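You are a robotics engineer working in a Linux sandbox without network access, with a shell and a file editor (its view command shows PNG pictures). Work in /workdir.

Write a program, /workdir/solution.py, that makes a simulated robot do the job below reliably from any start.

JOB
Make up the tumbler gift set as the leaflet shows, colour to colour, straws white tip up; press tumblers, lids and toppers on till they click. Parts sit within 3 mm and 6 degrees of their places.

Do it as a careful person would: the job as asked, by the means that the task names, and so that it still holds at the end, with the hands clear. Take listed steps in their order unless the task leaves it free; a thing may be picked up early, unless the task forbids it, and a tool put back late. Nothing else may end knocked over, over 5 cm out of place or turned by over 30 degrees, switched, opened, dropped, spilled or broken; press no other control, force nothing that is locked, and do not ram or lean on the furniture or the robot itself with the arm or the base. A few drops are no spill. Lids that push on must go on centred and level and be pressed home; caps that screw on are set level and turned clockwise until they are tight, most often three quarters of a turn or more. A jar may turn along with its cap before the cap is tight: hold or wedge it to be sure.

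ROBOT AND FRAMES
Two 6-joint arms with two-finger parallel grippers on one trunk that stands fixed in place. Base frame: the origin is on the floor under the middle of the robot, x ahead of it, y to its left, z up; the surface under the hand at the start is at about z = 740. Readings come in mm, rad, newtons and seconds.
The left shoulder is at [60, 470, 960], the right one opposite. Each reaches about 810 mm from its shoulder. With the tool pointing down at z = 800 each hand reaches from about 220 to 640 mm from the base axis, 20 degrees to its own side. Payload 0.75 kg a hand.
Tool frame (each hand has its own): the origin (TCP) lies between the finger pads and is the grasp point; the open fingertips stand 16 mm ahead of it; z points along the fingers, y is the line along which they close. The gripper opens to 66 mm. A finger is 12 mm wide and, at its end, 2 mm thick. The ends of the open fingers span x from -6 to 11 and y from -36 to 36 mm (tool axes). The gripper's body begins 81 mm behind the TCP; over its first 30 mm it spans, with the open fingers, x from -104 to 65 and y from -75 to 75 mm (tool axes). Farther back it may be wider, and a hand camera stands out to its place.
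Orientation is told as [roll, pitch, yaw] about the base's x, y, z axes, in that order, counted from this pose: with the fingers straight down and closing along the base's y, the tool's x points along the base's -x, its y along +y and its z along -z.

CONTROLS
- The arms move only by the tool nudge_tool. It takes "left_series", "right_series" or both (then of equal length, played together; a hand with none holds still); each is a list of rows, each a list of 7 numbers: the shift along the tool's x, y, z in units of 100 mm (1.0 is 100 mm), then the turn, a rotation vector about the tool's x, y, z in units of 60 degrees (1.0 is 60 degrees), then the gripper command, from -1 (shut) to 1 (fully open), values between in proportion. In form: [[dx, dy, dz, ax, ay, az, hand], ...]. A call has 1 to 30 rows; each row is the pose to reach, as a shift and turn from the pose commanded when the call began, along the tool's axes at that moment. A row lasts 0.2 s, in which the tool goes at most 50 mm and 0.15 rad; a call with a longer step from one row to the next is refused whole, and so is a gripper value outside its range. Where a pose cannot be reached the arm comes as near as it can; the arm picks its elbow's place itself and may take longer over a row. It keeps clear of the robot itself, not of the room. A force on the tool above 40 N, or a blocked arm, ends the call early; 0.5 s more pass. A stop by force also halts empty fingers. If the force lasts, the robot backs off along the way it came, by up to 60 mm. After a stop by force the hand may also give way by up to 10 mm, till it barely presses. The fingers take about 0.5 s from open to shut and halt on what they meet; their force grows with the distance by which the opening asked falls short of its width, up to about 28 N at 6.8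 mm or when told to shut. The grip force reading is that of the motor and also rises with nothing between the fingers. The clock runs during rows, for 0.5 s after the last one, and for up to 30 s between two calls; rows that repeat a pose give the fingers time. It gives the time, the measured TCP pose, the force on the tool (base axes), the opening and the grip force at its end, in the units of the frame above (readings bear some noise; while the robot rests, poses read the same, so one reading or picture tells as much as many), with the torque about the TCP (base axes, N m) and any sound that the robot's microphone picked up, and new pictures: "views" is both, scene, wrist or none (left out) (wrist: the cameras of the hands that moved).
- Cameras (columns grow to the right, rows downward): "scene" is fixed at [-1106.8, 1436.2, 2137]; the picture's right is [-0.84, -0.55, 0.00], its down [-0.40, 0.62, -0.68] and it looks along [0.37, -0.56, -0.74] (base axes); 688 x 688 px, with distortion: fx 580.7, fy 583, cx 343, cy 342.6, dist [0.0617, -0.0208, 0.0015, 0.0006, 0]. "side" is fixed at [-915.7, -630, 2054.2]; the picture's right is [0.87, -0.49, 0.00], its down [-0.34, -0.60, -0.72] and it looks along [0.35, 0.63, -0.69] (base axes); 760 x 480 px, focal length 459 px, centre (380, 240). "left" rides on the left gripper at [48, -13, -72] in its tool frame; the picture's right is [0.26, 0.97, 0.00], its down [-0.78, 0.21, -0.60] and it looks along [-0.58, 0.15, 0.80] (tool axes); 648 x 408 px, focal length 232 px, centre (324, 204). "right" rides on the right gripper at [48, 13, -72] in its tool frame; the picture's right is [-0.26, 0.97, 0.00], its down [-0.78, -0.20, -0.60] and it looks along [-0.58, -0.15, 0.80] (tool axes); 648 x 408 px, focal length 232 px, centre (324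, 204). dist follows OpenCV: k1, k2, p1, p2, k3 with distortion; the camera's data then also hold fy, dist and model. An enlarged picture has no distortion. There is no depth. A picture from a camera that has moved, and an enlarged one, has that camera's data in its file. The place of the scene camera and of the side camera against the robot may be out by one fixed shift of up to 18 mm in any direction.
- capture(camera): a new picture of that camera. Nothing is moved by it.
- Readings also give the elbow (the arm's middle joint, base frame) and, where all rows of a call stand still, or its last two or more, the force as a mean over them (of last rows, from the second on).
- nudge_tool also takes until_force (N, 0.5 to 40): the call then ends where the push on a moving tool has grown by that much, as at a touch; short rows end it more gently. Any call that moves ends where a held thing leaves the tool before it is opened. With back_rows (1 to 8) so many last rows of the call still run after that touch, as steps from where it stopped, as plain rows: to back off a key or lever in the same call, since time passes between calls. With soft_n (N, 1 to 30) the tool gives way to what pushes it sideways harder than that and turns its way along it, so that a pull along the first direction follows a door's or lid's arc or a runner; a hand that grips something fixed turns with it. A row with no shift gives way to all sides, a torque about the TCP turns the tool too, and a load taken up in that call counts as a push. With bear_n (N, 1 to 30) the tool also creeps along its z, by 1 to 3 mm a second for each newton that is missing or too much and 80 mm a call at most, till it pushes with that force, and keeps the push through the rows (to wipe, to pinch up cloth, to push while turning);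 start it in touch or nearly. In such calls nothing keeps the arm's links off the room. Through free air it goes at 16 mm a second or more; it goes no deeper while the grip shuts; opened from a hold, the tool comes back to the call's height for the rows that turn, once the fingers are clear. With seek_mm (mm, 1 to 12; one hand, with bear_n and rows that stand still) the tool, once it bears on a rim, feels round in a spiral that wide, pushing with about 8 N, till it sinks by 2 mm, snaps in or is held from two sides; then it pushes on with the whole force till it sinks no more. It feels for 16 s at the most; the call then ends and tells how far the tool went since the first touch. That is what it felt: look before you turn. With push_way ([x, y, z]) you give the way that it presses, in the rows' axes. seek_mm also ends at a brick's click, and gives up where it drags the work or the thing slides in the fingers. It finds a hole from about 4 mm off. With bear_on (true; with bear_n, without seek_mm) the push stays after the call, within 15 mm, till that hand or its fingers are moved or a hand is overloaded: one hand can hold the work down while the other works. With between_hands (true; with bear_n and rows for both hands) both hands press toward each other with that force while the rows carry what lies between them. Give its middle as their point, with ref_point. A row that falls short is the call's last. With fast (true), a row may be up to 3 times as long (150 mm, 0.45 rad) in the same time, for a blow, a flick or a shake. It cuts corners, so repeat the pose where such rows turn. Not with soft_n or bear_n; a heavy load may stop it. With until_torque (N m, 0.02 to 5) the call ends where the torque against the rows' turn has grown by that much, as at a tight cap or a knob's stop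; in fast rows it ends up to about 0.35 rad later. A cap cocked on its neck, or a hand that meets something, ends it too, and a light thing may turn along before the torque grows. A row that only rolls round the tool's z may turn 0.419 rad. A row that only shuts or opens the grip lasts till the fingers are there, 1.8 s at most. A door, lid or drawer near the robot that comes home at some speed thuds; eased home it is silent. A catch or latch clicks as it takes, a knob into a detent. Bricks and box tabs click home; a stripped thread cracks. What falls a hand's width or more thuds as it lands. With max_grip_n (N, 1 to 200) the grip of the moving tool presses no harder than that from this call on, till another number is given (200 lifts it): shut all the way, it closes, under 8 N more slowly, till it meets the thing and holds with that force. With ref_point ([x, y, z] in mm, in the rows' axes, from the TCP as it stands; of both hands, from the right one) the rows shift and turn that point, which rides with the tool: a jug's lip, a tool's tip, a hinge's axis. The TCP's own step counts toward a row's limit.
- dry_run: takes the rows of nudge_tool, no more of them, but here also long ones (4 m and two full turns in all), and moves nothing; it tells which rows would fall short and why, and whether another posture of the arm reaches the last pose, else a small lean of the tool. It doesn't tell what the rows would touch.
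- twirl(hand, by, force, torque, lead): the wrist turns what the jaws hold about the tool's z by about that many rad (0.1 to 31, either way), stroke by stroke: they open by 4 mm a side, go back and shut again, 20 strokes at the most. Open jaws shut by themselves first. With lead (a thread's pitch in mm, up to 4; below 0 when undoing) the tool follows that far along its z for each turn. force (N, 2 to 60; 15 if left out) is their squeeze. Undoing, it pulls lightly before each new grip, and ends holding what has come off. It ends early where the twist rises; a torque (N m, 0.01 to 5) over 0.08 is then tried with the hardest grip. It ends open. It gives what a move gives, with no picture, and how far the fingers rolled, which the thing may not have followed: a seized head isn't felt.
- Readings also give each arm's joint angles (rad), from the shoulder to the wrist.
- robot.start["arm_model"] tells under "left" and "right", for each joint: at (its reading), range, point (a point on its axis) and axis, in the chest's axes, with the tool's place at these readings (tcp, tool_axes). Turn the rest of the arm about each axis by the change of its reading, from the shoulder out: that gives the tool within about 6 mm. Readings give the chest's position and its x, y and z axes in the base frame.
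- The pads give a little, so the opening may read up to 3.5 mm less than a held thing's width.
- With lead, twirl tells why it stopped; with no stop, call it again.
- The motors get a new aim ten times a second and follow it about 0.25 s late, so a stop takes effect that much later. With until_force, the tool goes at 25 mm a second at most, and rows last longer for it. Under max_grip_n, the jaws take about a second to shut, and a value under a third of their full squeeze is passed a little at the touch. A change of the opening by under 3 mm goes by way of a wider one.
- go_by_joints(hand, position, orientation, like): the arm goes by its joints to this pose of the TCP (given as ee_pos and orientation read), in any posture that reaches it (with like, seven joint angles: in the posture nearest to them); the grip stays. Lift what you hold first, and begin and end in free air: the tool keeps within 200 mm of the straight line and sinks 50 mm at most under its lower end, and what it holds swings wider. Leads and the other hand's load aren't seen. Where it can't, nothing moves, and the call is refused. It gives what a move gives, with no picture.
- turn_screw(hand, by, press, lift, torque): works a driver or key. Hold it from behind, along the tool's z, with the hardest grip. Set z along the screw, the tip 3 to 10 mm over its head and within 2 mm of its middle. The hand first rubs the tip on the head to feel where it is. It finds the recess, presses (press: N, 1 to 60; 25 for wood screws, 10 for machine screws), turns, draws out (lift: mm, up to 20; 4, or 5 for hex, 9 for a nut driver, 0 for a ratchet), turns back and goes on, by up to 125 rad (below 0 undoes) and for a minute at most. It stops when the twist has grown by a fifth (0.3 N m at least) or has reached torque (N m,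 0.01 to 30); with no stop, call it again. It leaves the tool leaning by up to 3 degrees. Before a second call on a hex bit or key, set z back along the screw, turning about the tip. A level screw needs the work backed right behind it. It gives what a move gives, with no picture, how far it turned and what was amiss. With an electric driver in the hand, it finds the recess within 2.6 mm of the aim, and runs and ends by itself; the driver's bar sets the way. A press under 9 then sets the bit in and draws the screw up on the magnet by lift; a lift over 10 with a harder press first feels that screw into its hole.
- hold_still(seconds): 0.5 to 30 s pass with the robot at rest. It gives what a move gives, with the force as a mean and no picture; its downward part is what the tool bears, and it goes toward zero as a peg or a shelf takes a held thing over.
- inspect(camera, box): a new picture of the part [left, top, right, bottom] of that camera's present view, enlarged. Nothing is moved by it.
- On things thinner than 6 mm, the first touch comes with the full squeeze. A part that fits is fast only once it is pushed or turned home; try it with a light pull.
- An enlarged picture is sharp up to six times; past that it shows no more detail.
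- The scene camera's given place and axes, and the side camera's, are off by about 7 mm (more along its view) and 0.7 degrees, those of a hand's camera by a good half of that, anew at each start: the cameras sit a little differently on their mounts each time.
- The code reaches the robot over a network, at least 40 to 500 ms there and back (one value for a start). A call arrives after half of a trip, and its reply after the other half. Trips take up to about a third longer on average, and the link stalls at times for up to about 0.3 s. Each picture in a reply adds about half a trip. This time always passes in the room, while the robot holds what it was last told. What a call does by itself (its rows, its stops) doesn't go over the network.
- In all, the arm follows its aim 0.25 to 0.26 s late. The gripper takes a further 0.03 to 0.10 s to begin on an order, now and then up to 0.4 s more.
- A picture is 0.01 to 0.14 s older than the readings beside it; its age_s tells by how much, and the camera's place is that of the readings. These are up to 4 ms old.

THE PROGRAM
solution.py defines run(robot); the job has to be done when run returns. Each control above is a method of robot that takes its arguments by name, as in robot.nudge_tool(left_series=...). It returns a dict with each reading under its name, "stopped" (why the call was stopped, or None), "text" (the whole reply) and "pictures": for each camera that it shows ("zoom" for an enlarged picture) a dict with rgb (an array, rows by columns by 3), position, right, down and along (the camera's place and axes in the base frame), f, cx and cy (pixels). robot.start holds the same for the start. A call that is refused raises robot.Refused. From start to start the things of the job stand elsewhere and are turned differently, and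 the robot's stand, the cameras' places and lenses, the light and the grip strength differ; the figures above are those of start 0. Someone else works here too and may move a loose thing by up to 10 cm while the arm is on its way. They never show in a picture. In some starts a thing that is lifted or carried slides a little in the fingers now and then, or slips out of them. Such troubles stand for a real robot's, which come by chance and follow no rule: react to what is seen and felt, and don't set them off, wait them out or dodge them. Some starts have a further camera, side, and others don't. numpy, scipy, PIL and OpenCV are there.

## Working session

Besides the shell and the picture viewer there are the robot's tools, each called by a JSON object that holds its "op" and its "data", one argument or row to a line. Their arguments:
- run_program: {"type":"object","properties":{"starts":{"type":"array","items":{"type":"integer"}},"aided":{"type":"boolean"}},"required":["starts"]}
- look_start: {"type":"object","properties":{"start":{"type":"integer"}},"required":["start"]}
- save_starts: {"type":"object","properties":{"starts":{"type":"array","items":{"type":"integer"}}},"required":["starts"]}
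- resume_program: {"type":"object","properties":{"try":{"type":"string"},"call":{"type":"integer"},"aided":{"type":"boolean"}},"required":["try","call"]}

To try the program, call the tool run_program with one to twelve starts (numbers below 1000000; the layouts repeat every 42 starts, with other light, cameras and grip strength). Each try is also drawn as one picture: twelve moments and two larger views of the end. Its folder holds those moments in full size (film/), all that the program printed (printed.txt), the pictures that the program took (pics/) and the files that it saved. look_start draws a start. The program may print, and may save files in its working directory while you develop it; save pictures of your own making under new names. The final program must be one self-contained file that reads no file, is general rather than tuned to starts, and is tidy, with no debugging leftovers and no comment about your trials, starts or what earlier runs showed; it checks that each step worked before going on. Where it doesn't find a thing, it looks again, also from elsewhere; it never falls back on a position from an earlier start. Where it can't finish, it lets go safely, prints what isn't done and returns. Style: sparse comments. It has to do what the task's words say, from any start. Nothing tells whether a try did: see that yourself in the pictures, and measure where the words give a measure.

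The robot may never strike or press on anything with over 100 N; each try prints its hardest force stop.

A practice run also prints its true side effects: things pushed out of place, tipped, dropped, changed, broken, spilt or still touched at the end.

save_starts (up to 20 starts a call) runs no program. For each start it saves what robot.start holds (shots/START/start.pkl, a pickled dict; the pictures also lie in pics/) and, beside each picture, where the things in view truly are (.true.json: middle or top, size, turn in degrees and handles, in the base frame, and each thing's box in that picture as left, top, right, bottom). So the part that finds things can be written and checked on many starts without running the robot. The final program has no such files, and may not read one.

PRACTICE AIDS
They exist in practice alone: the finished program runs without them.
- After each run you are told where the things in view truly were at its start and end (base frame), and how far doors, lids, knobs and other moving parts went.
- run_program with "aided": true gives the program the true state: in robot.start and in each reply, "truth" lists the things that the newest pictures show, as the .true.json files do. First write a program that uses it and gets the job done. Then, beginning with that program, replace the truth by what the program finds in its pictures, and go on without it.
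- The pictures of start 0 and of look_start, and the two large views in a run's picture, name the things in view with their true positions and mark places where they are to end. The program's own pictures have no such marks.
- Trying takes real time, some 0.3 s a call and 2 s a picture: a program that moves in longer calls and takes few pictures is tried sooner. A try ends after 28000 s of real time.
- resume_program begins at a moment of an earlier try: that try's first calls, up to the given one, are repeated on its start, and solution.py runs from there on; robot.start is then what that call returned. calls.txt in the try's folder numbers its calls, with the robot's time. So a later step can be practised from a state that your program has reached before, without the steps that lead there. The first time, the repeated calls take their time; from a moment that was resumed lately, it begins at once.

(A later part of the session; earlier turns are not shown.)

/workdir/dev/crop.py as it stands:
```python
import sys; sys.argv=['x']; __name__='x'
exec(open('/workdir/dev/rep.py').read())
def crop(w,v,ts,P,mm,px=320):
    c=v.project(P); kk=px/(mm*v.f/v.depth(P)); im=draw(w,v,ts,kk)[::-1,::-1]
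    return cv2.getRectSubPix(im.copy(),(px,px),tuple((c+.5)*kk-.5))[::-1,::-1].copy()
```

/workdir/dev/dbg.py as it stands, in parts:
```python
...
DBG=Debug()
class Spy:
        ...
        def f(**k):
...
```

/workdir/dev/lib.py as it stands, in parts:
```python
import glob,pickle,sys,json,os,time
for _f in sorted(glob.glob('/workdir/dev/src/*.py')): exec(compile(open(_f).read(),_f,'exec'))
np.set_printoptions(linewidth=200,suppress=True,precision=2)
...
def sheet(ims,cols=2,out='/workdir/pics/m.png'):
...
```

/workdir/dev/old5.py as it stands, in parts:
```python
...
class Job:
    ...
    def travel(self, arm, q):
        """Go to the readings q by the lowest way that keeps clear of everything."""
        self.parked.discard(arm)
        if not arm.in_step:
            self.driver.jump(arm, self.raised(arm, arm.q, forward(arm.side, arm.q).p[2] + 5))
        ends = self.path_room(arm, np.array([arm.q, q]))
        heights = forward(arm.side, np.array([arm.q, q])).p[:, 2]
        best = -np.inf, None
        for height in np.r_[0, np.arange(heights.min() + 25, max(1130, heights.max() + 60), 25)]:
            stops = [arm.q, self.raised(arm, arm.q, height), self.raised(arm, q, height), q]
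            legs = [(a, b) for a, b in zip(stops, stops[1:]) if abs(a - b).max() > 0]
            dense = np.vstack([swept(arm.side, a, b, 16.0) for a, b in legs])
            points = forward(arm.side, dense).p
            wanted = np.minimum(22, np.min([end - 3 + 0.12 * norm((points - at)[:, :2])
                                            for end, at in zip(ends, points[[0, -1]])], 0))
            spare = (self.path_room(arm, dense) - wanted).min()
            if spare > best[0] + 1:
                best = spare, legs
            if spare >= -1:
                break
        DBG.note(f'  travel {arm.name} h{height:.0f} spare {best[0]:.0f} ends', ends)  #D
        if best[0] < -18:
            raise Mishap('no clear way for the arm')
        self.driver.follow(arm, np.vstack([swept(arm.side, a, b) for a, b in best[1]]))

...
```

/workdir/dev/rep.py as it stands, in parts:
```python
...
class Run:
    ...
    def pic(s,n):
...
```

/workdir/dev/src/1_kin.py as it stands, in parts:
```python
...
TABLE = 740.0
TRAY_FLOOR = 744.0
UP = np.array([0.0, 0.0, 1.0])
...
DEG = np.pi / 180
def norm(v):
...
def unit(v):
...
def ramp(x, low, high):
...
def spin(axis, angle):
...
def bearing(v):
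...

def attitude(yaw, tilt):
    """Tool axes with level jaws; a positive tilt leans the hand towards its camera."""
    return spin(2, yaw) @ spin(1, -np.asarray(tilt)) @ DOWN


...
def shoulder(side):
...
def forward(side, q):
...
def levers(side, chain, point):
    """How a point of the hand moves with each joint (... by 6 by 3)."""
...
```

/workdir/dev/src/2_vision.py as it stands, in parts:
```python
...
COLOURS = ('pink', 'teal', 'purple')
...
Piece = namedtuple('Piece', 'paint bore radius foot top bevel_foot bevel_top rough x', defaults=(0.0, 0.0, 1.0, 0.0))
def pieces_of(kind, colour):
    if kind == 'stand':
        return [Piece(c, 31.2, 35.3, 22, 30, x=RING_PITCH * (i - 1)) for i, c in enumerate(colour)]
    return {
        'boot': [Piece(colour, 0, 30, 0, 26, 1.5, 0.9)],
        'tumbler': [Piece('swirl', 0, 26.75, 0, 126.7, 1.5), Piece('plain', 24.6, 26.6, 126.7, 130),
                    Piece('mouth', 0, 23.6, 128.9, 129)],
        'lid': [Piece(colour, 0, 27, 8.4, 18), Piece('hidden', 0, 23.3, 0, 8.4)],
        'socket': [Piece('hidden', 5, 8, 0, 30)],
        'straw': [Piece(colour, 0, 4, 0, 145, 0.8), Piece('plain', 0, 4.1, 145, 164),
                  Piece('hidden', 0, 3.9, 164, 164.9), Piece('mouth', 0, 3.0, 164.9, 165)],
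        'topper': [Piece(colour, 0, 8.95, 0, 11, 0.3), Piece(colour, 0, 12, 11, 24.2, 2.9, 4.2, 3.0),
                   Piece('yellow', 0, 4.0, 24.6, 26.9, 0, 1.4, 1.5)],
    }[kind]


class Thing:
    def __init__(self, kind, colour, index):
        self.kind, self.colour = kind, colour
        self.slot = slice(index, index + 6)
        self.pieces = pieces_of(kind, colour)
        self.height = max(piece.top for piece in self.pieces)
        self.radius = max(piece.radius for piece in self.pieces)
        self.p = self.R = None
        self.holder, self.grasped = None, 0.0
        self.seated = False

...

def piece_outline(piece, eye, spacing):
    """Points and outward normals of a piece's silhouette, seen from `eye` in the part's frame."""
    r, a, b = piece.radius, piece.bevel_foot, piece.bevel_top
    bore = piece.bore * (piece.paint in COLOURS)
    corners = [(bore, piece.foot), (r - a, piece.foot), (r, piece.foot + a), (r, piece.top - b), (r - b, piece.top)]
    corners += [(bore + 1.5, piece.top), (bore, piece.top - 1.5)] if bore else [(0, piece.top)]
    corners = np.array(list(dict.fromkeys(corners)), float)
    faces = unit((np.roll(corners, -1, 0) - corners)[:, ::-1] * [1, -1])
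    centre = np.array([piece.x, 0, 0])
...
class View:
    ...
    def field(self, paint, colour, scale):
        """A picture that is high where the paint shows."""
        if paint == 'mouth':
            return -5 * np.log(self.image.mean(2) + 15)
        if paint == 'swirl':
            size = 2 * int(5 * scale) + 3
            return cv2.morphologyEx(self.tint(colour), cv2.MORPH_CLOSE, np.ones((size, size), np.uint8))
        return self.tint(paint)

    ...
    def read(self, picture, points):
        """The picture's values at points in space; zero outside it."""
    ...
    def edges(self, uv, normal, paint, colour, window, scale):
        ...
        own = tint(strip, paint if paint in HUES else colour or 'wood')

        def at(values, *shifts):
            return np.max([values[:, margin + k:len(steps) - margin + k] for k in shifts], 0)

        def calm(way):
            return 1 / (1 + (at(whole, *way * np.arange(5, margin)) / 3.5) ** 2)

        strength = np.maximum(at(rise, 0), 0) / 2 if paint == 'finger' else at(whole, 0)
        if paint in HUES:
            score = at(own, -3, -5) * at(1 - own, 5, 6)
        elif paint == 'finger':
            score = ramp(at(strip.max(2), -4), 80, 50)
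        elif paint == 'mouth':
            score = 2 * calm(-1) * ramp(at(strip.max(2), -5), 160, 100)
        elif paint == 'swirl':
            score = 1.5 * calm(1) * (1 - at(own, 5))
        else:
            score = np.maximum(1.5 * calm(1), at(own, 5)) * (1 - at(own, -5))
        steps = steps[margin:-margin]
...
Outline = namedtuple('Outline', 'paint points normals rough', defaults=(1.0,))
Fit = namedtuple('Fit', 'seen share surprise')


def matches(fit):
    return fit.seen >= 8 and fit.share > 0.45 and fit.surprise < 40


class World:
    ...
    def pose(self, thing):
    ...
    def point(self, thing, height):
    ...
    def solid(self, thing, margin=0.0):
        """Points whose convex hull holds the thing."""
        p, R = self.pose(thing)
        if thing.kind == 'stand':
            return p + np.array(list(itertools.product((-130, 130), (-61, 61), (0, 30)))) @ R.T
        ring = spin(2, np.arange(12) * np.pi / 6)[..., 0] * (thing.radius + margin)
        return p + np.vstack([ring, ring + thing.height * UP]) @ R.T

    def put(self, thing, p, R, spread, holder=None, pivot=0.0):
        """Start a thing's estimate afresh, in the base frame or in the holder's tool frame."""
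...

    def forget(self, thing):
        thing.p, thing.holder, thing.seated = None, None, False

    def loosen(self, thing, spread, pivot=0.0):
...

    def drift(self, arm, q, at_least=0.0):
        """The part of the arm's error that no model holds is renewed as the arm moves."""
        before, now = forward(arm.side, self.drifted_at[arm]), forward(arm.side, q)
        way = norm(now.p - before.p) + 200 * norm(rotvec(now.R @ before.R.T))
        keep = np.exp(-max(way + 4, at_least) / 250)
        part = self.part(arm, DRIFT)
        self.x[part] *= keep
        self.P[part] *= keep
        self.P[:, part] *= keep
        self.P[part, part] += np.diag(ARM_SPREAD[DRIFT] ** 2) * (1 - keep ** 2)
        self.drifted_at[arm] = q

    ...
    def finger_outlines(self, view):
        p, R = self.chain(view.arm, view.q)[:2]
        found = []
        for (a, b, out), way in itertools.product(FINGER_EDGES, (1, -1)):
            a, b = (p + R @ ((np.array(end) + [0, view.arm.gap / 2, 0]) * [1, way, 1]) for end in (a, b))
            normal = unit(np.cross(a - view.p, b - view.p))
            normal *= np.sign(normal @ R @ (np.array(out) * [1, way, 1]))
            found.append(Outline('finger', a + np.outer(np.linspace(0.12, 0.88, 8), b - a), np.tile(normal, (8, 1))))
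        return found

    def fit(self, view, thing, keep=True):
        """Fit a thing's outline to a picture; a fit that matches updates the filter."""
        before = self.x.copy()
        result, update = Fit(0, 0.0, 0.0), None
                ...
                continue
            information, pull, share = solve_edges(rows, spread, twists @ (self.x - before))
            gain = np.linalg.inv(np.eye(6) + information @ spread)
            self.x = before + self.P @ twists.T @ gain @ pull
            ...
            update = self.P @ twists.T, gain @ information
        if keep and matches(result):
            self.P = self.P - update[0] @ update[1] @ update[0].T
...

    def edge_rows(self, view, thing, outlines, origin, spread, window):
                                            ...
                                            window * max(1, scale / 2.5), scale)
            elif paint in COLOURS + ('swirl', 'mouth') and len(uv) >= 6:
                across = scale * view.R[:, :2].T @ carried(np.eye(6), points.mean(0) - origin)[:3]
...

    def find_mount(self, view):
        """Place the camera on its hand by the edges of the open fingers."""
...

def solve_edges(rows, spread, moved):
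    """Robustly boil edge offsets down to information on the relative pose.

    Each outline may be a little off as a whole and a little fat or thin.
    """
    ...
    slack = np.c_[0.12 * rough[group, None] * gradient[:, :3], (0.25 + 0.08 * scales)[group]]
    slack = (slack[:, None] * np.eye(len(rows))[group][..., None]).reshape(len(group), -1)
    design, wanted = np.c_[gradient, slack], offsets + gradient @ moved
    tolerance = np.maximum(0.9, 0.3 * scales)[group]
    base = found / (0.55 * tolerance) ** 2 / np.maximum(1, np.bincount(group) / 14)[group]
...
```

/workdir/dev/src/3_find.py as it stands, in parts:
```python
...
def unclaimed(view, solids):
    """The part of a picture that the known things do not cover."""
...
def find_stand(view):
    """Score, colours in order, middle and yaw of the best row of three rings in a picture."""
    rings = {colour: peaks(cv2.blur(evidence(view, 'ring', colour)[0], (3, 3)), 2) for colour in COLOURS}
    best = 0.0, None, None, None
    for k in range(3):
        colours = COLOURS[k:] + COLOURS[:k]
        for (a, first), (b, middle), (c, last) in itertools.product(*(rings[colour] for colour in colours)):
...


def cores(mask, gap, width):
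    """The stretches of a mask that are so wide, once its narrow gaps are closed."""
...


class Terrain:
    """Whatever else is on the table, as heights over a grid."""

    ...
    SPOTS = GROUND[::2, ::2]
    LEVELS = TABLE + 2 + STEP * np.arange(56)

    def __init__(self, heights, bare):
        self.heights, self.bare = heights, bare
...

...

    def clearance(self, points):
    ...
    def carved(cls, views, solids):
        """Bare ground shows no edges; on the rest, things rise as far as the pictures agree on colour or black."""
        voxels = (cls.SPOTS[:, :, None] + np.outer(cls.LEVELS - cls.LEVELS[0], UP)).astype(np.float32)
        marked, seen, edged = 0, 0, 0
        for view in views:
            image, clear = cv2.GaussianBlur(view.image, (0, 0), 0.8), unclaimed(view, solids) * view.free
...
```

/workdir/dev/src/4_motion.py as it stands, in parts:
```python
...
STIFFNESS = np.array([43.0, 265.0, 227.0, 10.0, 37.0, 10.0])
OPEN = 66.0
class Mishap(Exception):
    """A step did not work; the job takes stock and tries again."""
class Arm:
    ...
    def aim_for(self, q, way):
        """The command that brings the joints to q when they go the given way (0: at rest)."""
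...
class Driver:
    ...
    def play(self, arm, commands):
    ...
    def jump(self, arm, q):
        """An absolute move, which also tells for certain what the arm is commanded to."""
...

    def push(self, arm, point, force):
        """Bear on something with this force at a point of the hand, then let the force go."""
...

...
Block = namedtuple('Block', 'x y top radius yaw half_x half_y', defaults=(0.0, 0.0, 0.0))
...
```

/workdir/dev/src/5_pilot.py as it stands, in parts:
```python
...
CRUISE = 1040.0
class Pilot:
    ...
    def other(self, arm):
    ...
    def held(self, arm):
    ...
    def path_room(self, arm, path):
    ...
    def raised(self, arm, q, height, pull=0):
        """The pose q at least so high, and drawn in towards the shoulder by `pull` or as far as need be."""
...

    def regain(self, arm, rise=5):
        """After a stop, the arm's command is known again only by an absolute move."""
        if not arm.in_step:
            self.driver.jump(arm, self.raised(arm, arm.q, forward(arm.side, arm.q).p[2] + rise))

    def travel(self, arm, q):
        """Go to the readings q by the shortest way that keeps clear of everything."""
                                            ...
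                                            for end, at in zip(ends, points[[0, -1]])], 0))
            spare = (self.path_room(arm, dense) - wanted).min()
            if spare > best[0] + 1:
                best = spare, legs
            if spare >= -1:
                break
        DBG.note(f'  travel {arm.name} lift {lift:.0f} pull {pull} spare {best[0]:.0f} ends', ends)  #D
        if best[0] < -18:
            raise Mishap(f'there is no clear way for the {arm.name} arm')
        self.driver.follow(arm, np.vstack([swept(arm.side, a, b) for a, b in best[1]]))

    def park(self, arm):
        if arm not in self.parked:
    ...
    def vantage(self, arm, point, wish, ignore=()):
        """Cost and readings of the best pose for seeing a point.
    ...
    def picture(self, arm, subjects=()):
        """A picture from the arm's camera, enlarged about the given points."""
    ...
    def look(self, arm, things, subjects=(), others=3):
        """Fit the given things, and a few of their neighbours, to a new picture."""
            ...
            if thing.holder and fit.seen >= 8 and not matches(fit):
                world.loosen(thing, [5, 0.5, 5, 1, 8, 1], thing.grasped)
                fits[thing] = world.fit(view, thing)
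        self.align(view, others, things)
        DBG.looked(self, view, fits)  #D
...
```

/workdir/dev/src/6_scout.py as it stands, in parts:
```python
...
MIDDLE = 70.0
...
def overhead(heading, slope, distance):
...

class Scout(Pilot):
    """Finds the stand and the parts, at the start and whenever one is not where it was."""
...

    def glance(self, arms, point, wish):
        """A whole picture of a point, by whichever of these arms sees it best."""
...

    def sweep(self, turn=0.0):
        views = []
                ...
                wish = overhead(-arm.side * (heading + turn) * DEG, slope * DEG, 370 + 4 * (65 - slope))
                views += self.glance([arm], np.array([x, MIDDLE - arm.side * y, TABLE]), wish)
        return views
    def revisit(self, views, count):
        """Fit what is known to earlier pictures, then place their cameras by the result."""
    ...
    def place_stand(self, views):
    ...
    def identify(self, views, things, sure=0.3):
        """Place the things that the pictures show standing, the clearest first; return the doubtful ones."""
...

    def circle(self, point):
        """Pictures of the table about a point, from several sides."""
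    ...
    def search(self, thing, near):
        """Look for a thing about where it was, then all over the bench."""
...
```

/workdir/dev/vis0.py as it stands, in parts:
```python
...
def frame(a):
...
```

View /workdir/pics/m.png

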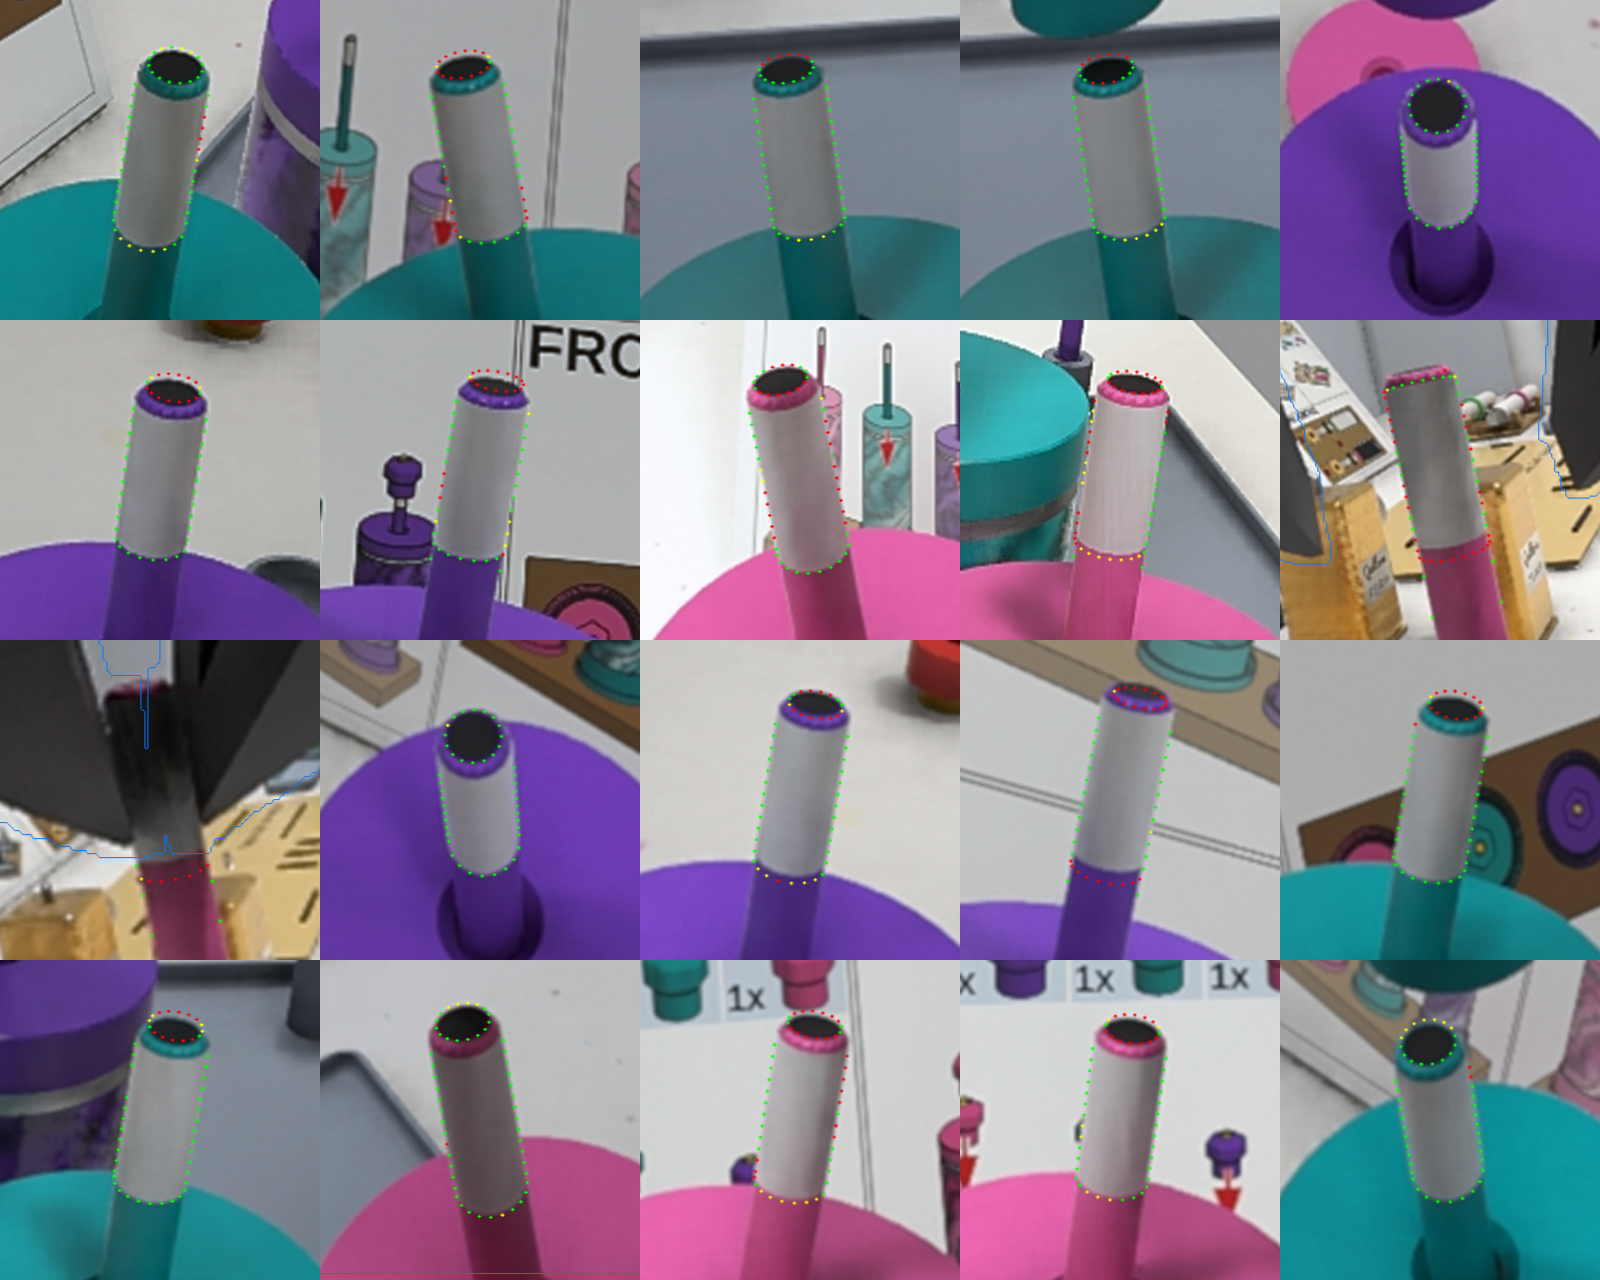

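```bash
cd /workdir; sed -i '1a if os.path.exists("/workdir/pics/m.png"): os.remove("/workdir/pics/m.png")' dev/lib.py; python3 - <<'E'
exec(open('/workdir/dev/crop.py').read())
r=Run('009_4'); ns=[233,240,242,244]+[n for n in r.looks if 550<n<559][:2]
sheet([r.pic(n)['rgb'][::-1,::-1,::-1].copy() for n in ns],2)
E
```

```text
(no output)
```

View /workdir/pics/m.png

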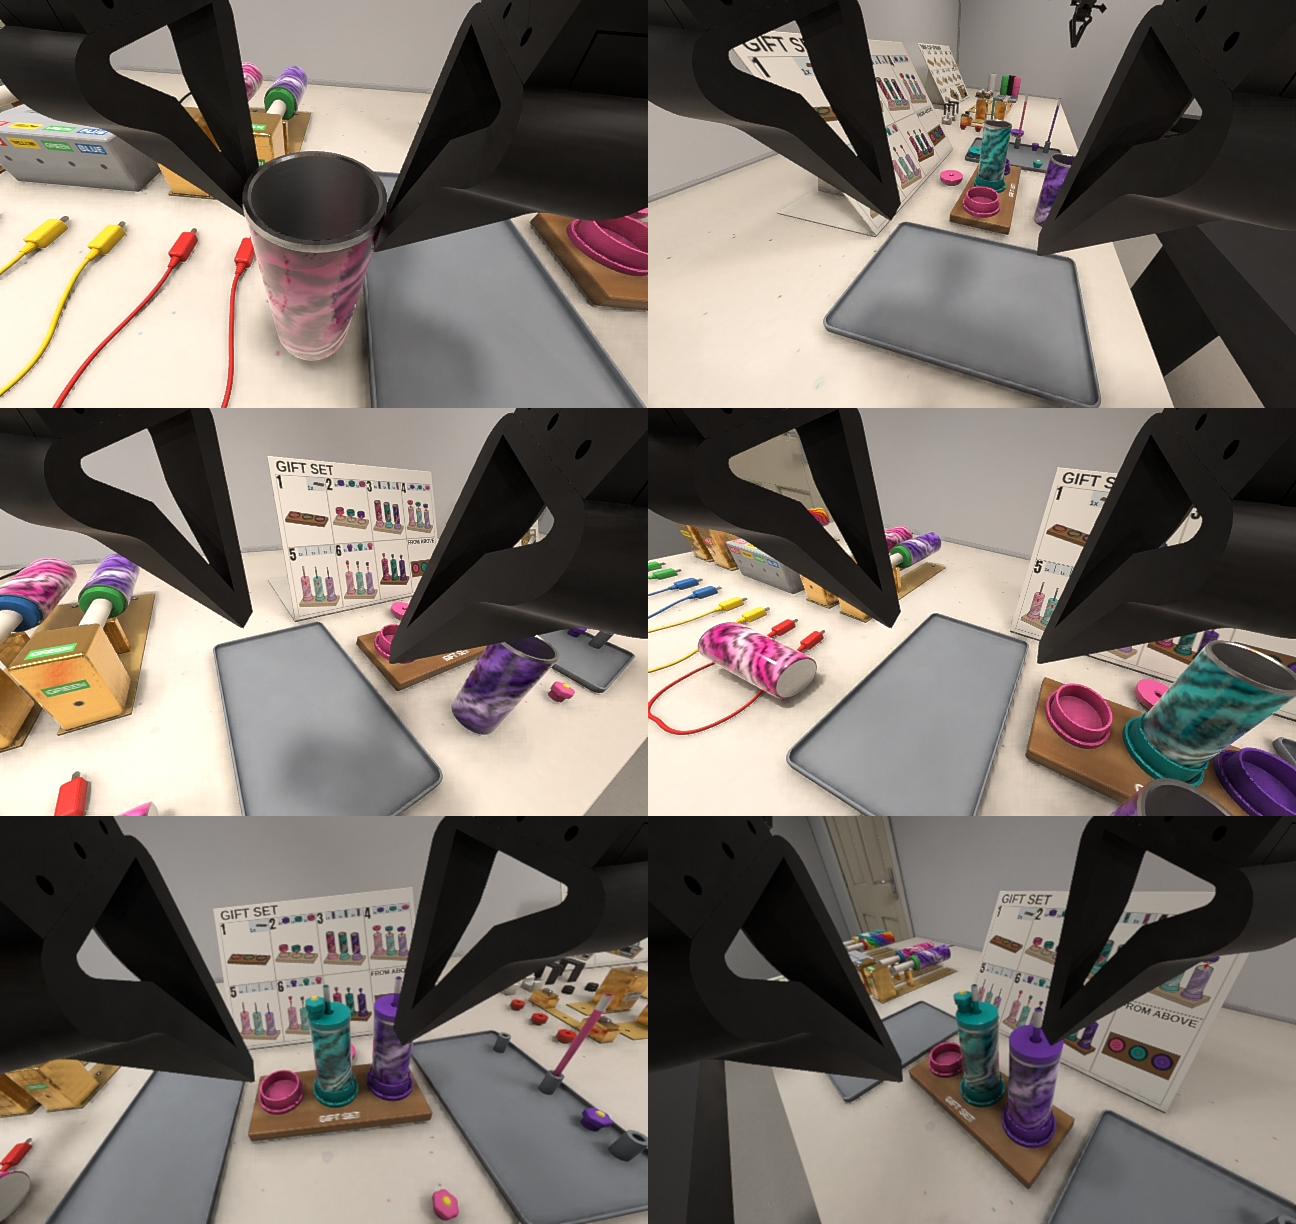

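```bash
cd /workdir; cat > dev/sm.py <<'E'
# one line per part from notes
import sys,re,glob,numpy as np
def num(s): return [float(x) for x in re.findall(r'-?\d+\.?\d*',s)]
for run in sys.argv[1:]:
  for d in sorted(glob.glob('/workdir/runs/'+(run.replace('_','_start') if '_' in run else run+'_*'))):
    print('==',d[14:]); line=''
    for l in open(d+'/notes.txt'):
        if not l.startswith('['): continue
        n=l[1:l.index(']')]; b=l[l.index(']')+1:].strip()
        m=re.match(r'(\w+) (\w+): (\w)\w+ cost (\S+) tilt (\S+)(.*)',b)
        if m:
            if line: print(line)
            line=f'{n:>3} {m[1][:2]} {m[2][:4]} {m[3]} c{m[4]} t{m[5]}'+(' VIA' if '[' in m[6] else '')
        elif b.startswith('observe'): line+=' o'+re.search(r'doubt (\S+)',b)[1]
        elif b.startswith('look') and '!!' in b:
            for p in b.split('|'):
                k=re.search(r'(\w+) (\d+) \S+ \d+ !!',p)
                if k and int(k[2])>=15: line+=f' !{b[5]}{k[1][:3]}'
        elif b.startswith(('above','left est','pressed')) and 'TRUE' in b:
            t=num(b.split('TRUE')[1]); line+=f' {b[0].upper()}({t[0]-t[6]:.0f},{t[1]-t[7]:.0f},t{t[5]:.0f})' if 'boot' not in line[:12] else ''
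        elif b.startswith('above'): line+=' A'
        elif b.startswith('pushed'): line+=' p%.0f'%num(b.split("'F'")[1])[2]
        elif 'snap' in b: line+=' SNAP'
        elif 'thud' in b: line+=' THUD'
        elif b.startswith('MISHAP'): line+=f'\n      [{n}] '+b[7:110]
        elif b.startswith(('located','home','dropped')): line+=f'\n      [{n}] '+b[:150]
    print(line)
E
python3 dev/sm.py 009_2 009_9 009_11 | grep -v topp | cut -c1-150
```

```text
== 009_start2
 51 pu boot r c1.4 t10 o0.6
 81 te boot l c3.6 t20 o0.5
112 pi boot l c6.8 t40 o0.5
144 pu tumb l c1.5 t30 o1.3 o0.6 A(-1,0,t3) SNAP p16 P(-2,2,t3) !rboo L(0,0,t0)
179 te tumb l c0.0 t10 o1.0 A(1,-1,t1) SNAP p16 P(0,1,t0) L(0,0,t0)
212 pi tumb l c0.0 t10 o1.0 A(-1,0,t1) SNAP L(0,0,t0)
241 pu lid r c0.4 t10 o0.6 !rtum A(2,0,t0) SNAP p20 P(1,1,t1) L(0,0,t0)
273 te lid r c3.7 t30 o0.6 !rtum A(0,2,t0) SNAP L(0,0,t0)
302 pi lid l c0.2 t10 o0.6 A(0,-1,t0) SNAP L(0,0,t0)
333 pu stra r c0.9 t30 o5.0 A(1,1,t0) L(0,0,t0)
364 te stra r c3.8 t40 o5.5 A(0,0,t1) L(0,1,t0)
397 pi stra r c7.3 t60 o6.4 o1.1 A(0,-1,t1) L(0,1,t0)
== 009_start9
 44 pu boot l c3.1 t10 o0.5
 73 te boot l c5.6 t-20 o0.9
102 pi boot l c4.1 t20 o0.5
134 pu tumb l c0.9 t20 o1.1 o0.7 A(-1,1,t0) SNAP p16 P(0,0,t0) L(0,0,t0)
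170 te tumb l c2.3 t-10 o1.2 A(-1,0,t0) SNAP L(0,0,t0)
201 pi tumb l c0.0 t10 o1.1 o0.6 A(-2,0,t0) SNAP p15 P(0,1,t0) L(0,0,t0)
235 pu lid l c0.1 t10 o0.6 A(0,0,t0) SNAP L(0,0,t0)
265 te lid l c0.1 t10 o0.6 A(-1,0,t0) SNAP L(0,0,t0)
296 pi lid l c0.4 t0 o0.6 !ltum A(0,-1,t0) SNAP L(0,0,t0)
326 pu stra l c0.0 t20 o3.5 A(-1,0,t0) L(0,0,t0)
356 te stra l c1.6 t40 o5.7 o1.1 A(-1,0,t0) L(0,0,t0)
390 pi stra l c0.3 t30 o4.9 A(0,-1,t0) L(1,0,t0)
== 009_start11
 44 te boot l c2.4 t20 o0.6
 74 pi boot l c3.0 t30 o0.6
104 pu boot l c5.5 t40 o0.6
135 te tumb l c1.9 t30 o1.2 A(0,0,t0) SNAP p16 P(0,0,t1) L(0,0,t0)
168 pi tumb l c0.0 t10 o1.2 A(-1,0,t0) SNAP p18 P(0,1,t0) L(0,0,t0)
200 pu tumb l c2.0 t10 VIA
216 pu tumb r c0.0 t10 o1.1 A(0,-2,t0) SNAP p17 P(0,-1,t0) L(0,0,t0)
248 te lid r c2.2 t20 !rlid
      [251] teal lid: the teal lid is not where it was
260 te lid r c4.3 t30 o0.7 A(1,1,t0) SNAP p21 P(0,-1,t1) L(0,0,t0)
293 pi lid r c2.7 t40 o0.7 A(1,0,t0) SNAP L(0,0,t0)
325 pu lid r c0.1 t10 o0.6 A(-1,0,t0) SNAP L(0,0,t0)
356 te stra r c1.9 t40 o5.8 A(0,0,t0) L(0,1,t0)
386 pi stra r c4.3 t50 o6.5 o1.1 A(0,0,t0) !rstr !lstr L(0,1,t0)
      [419] pink straw: the pink straw is not where it was
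      [471] pink straw: the pink straw was not found
      [522] pink straw: the pink straw was not found
525 pu stra r c0.9 t20 o3.8 A(0,0,t0) L(-1,1,t0)
```

```bash
cd /workdir; cp -r dev/src dev/src_009; python3 - <<'E'
def sub(f,*pairs):
    s=open('dev/src/'+f).read()
    for a,b in pairs:
        assert s.count(a)==1,(f,a,s.count(a))
        s=s.replace(a,b)
    open('dev/src/'+f,'w').write(s)
sub('1_kin.py',("""def attitude(yaw, tilt):""",'''def frame(axis):
    """Axes whose z is the given direction and whose y is level."""
    return spin(2, bearing(axis)) @ spin(1, np.arccos(np.clip(axis[..., 2], -1, 1)))


def attitude(yaw, tilt):'''))
sub('2_vision.py',
("""Piece(colour, 0, 4, 0, 145, 0.8), Piece('plain', 0, 4.1, 145, 164),
                  Piece('hidden', 0, 3.9, 164, 164.9), Piece('mouth', 0, 3.0, 164.9, 165)]""",
"""Piece(colour, 0, 4, 0, 145.5, 0.8), Piece('plain', 0, 4.1, 145.5, 164, rough=1.3),
                  Piece('hidden', 0, 3.9, 164, 164.8), Piece('black', 0, 3.0, 164.8, 164.9, rough=1.5)]"""),
("""        self.p = self.R = None
        self.holder,""","""        self.p = self.R = self.last = None
        self.holder,"""),
("""def piece_outline(""",'''def piece_points(piece, margin=0.0, count=12, heights=2):
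    """Rings of points about a piece, in the part's frame."""
    ring = spin(2, np.arange(count) * 2 * np.pi / count)[..., 0] * max(piece.radius + margin, 0)
    return np.vstack([ring + [piece.x, 0, z] for z in np.linspace(piece.foot, piece.top, heights)])


def piece_outline('''),
("""        if paint == 'swirl':
            size""","""        if paint == 'black':
            return ramp(self.image.max(2), 90, 45)
        if paint == 'swirl':
            size"""),
("np.maximum(at(rise, 0), 0) / 2 if paint == 'finger'","np.maximum(at(rise, 0), 0) / 2 if paint == 'black'"),
("elif paint == 'finger':","elif paint == 'black':"),
("Outline('finger', a","Outline('black', a"),
("""        ring = spin(2, np.arange(12) * np.pi / 6)[..., 0] * (thing.radius + margin)
        return p + np.vstack([ring, ring + thing.height * UP]) @ R.T
""","""        return p + np.vstack([piece_points(piece, margin) for piece in thing.pieces]) @ R.T
"""),
("""    def forget(self, thing):
        thing.p, thing.holder""","""    def forget(self, thing):
        thing.last = self.point(thing, thing.height / 2)
        thing.p, thing.holder"""),
("""    def drift(self, arm, q""",'''    def jostle(self, things, spread):
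        """These things may have shifted as one."""
        shifts = np.zeros((len(self.x), 2))
        for thing in things:
            shifts[thing.slot][:2] = spread * np.eye(2)
        self.P += shifts @ shifts.T

    def drift(self, arm, q'''),
("def fit(self, view, thing, keep=True):","def fit(self, view, thing, least=MATCH):"),
("""def matches(fit):
    return fit.seen >= 8 and fit.share > 0.45 and""","""def matches(fit, least=MATCH):
    return fit.seen >= 8 and fit.share > least and"""),
("""Fit = namedtuple('Fit', 'seen share surprise')
""","""Fit = namedtuple('Fit', 'seen share surprise')
MATCH = 0.45
"""),
("if keep and matches(result):","if matches(result, least):"),
("""            information, pull, share = solve_edges(rows, spread, twists @ (self.x - before))
""","""            in_hand = thing is not None and thing.holder is view.arm
            depth = (self.point(thing, thing.grasped) - view.p) * 0.3 / thing.radius if in_hand else np.zeros(3)
            information, pull, share = solve_edges(rows, spread, twists @ (self.x - before), depth)
"""),
("elif paint in COLOURS + ('swirl', 'mouth') and len(uv) >= 6:","elif thing and paint not in ('plain', 'yellow') and len(uv) >= 6:"),
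("def solve_edges(rows, spread, moved):","def solve_edges(rows, spread, moved, depth):"),
("Each outline may be a little off as a whole and a little fat or thin.","Each outline may be a little off and a little fat or thin, and the whole may seem off by `depth`."),
("""[group][..., None]).reshape(len(group), -1)
""","""[group][..., None]).reshape(len(group), -1)
    slack = np.c_[slack, gradient[:, :3] @ depth]
"""),
)
sub('3_find.py',("""def cores(mask, gap, width):""",'''class Traces:
    """What some pictures show of one part's colour, apart from the things that are known."""

    def __init__(self, world, thing, views, point):
        self.thing, self.layers = thing, []
        known = [other for other in world.known() if not other.holder]
        alike = [p + piece_points(piece, 2) @ R.T for other in known for p, R in [world.pose(other)]
                 for piece in other.pieces if piece.paint == thing.colour
                 or piece.paint == 'swirl' and other.colour == thing.colour]
        solids = [world.solid(other) for other in known]
        for view in views:
            paint = view.field(thing.pieces[0].paint, thing.colour, view.f / max(norm(point - view.p), 150))
            telling = unclaimed(view, alike) * np.maximum(unclaimed(view, solids), paint)
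            self.layers.append((view, paint * telling, telling))

    def share(self, points, blur=0, normals=None):
        """How far the pictures agree that points have the colour."""
        hits, seen = 0, 0.6
        for view, paint, telling in self.layers:
            facing = 1 if normals is None else ((view.p - points) * normals).sum(-1) > 0
            paint = np.minimum(cv2.dilate(paint, np.ones((blur, blur))), telling) if blur else paint
            hits, seen = hits + facing * view.read(paint, points), seen + facing * view.read(telling, points)
        return hits / seen

    def rate(self, middles, axes):
        """How well the part would lie within its colour at each of these middles and axes."""
        thing, turned = self.thing, np.swapaxes(frame(axes), 1, 2)
        body = np.vstack([piece_points(piece._replace(foot=piece.foot + 1.5, top=piece.top - 1.5),
                                       -2 - piece.bevel_top / 2, 8, int(piece.top - piece.foot) // 30 + 2)
                          for piece in thing.pieces if piece.paint in (thing.colour, 'swirl')])
        points = middles[:, None] + (body - UP * thing.height / 2) @ turned
        normals = body * [1, 1, 0] @ turned if thing.kind == 'tumbler' else None
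        return self.share(points, 0, normals).mean(1) - ramp(points[..., 2].min(1), TABLE - 1, TABLE - 20)

    def poses(self, blob):
        """Ratings, middles and axes of the part within a blob of points, for each way that it may face."""
        chance, found, size = np.random.default_rng(0), [], self.thing.height
        longest = np.linalg.svd(blob - blob.mean(0), full_matrices=False)[2][0]
        for facing in np.vstack([UP, -UP, longest, -longest, spin(2, np.arange(6) * np.pi / 3)[..., 0]]):
            middles = (blob.mean(0) + blob[chance.integers(len(blob), size=12)]) / 2
            axes = np.tile(facing, (12, 1))
            for noise in 0.62 ** np.arange(7):
                shifts, turns = chance.normal(size=(2, 12, 20, 3)) * noise * (np.arange(20) > 0)[:, None]
                slides = axes[:, None] * chance.normal(size=(12, 20, 1)) * noise * size / 6
                middles = (middles[:, None] + 6 * shifts + slides).reshape(-1, 3)
                axes = unit(axes[:, None] + turns * min(0.2, 20 / size)).reshape(-1, 3)
                ratings = self.rate(middles, axes) - (axes @ facing < 0.7)
                best = np.argsort(-ratings)[:12]
                middles, axes = middles[best], axes[best]
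            found.append((ratings.max(), middles.mean(0), unit(axes.mean(0))))
        found.sort(key=lambda pose: -pose[0])
        return [pose for i, pose in enumerate(found) if pose[0] > 0.85 * found[0][0]
                and all(pose[2] @ earlier[2] < 0.94 for earlier in found[:i])]


def blobs(voxels, mask):
    """The connected parts of a mask as arrays of points, the largest first."""
    labels = ndimage.label(mask, np.ones((3, 3, 3)))[0][mask]
    return [voxels[mask][labels == k] for k in np.argsort(-np.bincount(labels)) if (labels == k).sum() > 3]


def cores(mask, gap, width):'''),
("""    LEVELS = TABLE + 2 + STEP * np.arange(56)
""","""    LEVELS = TABLE + 2 + STEP * np.arange(56)
    VOXELS = (SPOTS[:, :, None] + np.outer(LEVELS - LEVELS[0], UP)).astype(np.float32)
"""),
("""        voxels = (cls.SPOTS[:, :, None] + np.outer(cls.LEVELS - cls.LEVELS[0], UP)).astype(np.float32)
        marked, seen, edged = 0, 0, 0
""","""        voxels, marked, seen, edged = cls.VOXELS, 0, 0, 0
"""))
s=open('dev/src/3_find.py').read(); open('dev/src/3_find.py','w').write(s.rstrip('\n')+'\n\n\n')
s=open('dev/src/4_motion.py').read()
a=s.index('    def push('); b=s.index('\n\n# ----',a)
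s=s[:a]+'''    def push(self, arm, forces):
        """Bear straight down with one force after another until something clicks."""
        q = arm.q.copy()
        chain = forward(arm.side, q)
        lever = levers(arm.side, chain, chain.p)
        yielding = lever / 1000 / STIFFNESS[:, None]
        lead = arm.aim_for(q, np.tanh(-yielding[:, 2] * forces[0] / 0.003))
        for force in forces:
            self.play(arm, np.linspace(arm.command, lead - force * yielding[:, 2], 4)[[1, 2, 3, 3, 3]])
            aside = (forward(arm.side, arm.q).p - chain.p) * [1, 1, 0]
            DBG.note('  pushed', aside, DBG.force(arm))  #D
            if self.clicked:
                break
            lead -= 0.8 * yielding @ np.linalg.solve(lever.T @ yielding, aside)
'''+s[b:]
open('dev/src/4_motion.py','w').write(s)
sub('5_pilot.py',
("""            spare = (self.path_room(arm, dense) - wanted).min()
            if spare > best[0] + 1:
                best = spare, legs
            if spare >= -1:
                break
        DBG.note(f'  travel {arm.name} lift {lift:.0f} pull {pull} spare {best[0]:.0f} ends', ends)  #D
        if best[0] < -18:
""","""            spare = (self.path_room(arm, dense) - wanted).min()
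            if spare > -18 and spare - (lift + pull) / 60 > best[0]:
                best = spare - (lift + pull) / 60, legs
                note = f'  travel {arm.name} lift {lift:.0f} pull {pull} spare {spare:.0f} ends'  #D
            if spare >= -1:
                best = 0, legs
                note = f'  travel {arm.name} lift {lift:.0f} pull {pull} spare {spare:.0f} ends'  #D
                break
        DBG.note(note if best[1] else 'no way', ends)  #D
        if not best[1]:
"""),
("""                world.loosen(thing, [5, 0.5, 5, 1, 8, 1], thing.grasped)
                fits[thing] = world.fit(view, thing)
""","""                DBG.note('  retry', fit)  #D
                before = world.P.copy()
                world.loosen(thing, [5, 0.5, 5, 1, 8, 1], thing.grasped)
                slid = world.fit(view, thing, 0.6)
                if matches(slid, 0.6):
                    fits[thing] = slid
                else:
                    world.P = before
                    world.loosen(thing, [1.5, 0.3, 1.5, 0.5, 3, 0.5], thing.grasped)
"""),
("""                self.driver.jump(arm, self.raised(arm, arm.q, forward""" if 0 else "    def regain(self, arm, rise=5):","    def regain(self, arm):"),
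("forward(arm.side, arm.q).p[2] + rise))","forward(arm.side, arm.q).p[2] + 5))"),
)
s=open('dev/src/6_scout.py').read()
a=s.index('    def circle(')
s=s[:a]+'''    def circle(self, point, distance=380.0, subjects=()):
        """Pictures of a point from several sides."""
        free = sorted((arm for arm in self.arms if not self.held(arm)), key=lambda arm: norm(point - shoulder(arm.side)))
        sides = [(arm, turn) for arm in free[:1] for turn in (-65, 0, 65)]
        sides += [(arm, 0) for arm in free[1:] if norm(point - shoulder(arm.side)) < 560 + distance]
        slope = (55 if point[2] < TABLE + 100 else 35) * DEG
        return [view for arm, turn in sides for view in self.glance(
            arm, point, overhead(bearing(point - shoulder(arm.side)) + turn * DEG, slope, distance), subjects)]

    def survey(self):
        world, things = self.world, list(self.parts.values())
        for arm in self.arms:
            world.find_mount(world.view(arm, self.robot.start['pictures'][arm.name]))
            self.driver.jump(arm, self.raised(arm, arm.q, CRUISE))
        views = []
        for turn in (0, 30):
            views += self.sweep(turn)
            if self.stand.p is None:
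                self.place_stand(views)
            if self.stand.p is None:
                continue
            for thing, spot in self.identify(views, things).items():
                closer = self.circle(spot)
                self.revisit(closer, 4)
                self.identify(closer, [thing], 0.22)
            if all(thing.p is not None for thing in things):
                break
        if self.stand.p is None:
            raise Mishap('the gift stand was not found')
        self.terrain = Terrain.carved(views, self.solids(4))
        middle = np.array([500.0, MIDDLE, TABLE])
        self.clutter = {thing: Traces(world, thing, views, middle) for thing in things if thing.p is not None}

    def sightings(self, thing, views):
        """Where the pictures show a part's colour that was not there at first, the likeliest place first."""
        traces, voxels = Traces(self.world, thing, views, thing.last), Terrain.VOXELS[:, :, :40]
        shown = traces.share(voxels, 5) > 0.6
        if thing in self.clutter:
            shown[shown] = self.clutter[thing].share(voxels[shown], 7) < 0.6
        found = [traces.poses(blob)[0] for blob in blobs(voxels, shown)[:6] if self.clearance(blob).min() < 25]
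        DBG.note('  sightings', [(round(r, 2), m, a) for r, m, a in found])  #D
        return [(middle, axis) for rating, middle, axis in sorted(found, key=lambda pose: -pose[0]) if rating > 0.45]

    def adopt(self, thing, views, poses):
        """Give a part whichever of these poses its outline fits best, if any."""
        world = self.world
        x, P, best = world.x, world.P, (0, None)
        for rating, middle, axis in poses:
            world.x, world.P = x.copy(), P.copy()
            world.put(thing, middle - axis * thing.height / 2, frame(axis), [3, 3, 3] + [min(8, 300 / thing.height)] * 3,
                      pivot=thing.height / 2)
            fits = []
            for view in views * 2:
                world.drift(view.arm, view.q, 400)
                fits.append(world.fit(view, thing))
            merit = sum(fit.seen * (2 * fit.share - 1) for fit in fits[len(views):])
            DBG.note(f'  pose {rating:.2f} merit {merit:.0f}', world.point(thing, thing.height / 2), world.pose(thing)[1][:, 2], [f'{f.seen} {f.share:.2f}' for f in fits[len(views):]])  #D
            if merit > best[0] and sum(map(matches, fits[len(views):])) > 1:
                best = merit, (world.x, world.P, thing.p, thing.R)
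        world.x, world.P, thing.p, thing.R = best[1] or (x, P, None, None)

    def scrutinise(self, thing, views, middle, axis):
        """Take close pictures of a sighting and settle from them how the part lies."""
        ends = middle + np.outer([-0.5, 0.5], axis) * thing.height
        closer = self.circle(middle, 200 + thing.height / 2, surround(ends, thing.radius + 20))
        self.revisit(closer, 3)
        around = middle + np.outer(np.linspace(-0.2, 0.2, 9), axis) * thing.height
        self.adopt(thing, closer, Traces(self.world, thing, closer + views, middle).poses(around))

    def search(self, thing):
        """Look for a thing about where it was, then all over the bench."""
        near = np.r_[thing.last[:2], TABLE] if thing.last is not None else None
        self.cautions = [] if near is None else [Block(*near[:2], TRAY_FLOOR + thing.height + 30, 150)]
        thing.last = self.world.pose(self.stand)[0] if near is None else near
        try:
            for pictures in (lambda: self.circle(thing.last), self.sweep):
                views = pictures()
                self.revisit(views, 4)
                if views and thing is self.stand:
                    self.place_stand(views)
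                for middle, axis in self.sightings(thing, views)[:2] if views and thing is not self.stand else ():
                    if thing.p is None:
                        self.scrutinise(thing, views, middle, axis)
                if thing.p is not None:
                    DBG.located(self, thing)  #D
                    return
        finally:
            self.cautions = []
        raise Mishap(f'the {thing} was not found')
'''
open('dev/src/6_scout.py','w').write(s)
a=s.index('    def glance('); b=s.index('    def sweep(')
sub('6_scout.py',(s[a:b],'''    def glance(self, arm, point, wish, subjects=()):
        """A picture of a point, if the arm is free and can get one."""
        if self.held(arm):
            return []
        self.park(self.other(arm))
        q = self.vantage(arm, point, wish)[1]
        if q is None:
            return []
        arm.jaws = OPEN
        self.travel(arm, q)
        view = self.picture(arm, subjects)
        DBG.look(self, view, [])  #D
        return [view]

'''),("self.glance([arm], np.array","self.glance(arm, np.array"),
("""for colour in COLOURS}

    def glance""","""for colour in COLOURS}
        self.clutter = {}

    def glance"""),
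("""class Scout(Pilot):""",'''def surround(points, reach):
    return (np.reshape(points, (-1, 1, 3)) + reach * np.vstack([np.eye(3), -np.eye(3)])).reshape(-1, 3)


class Scout(Pilot):'''))
E
```

```text
(no output)
```

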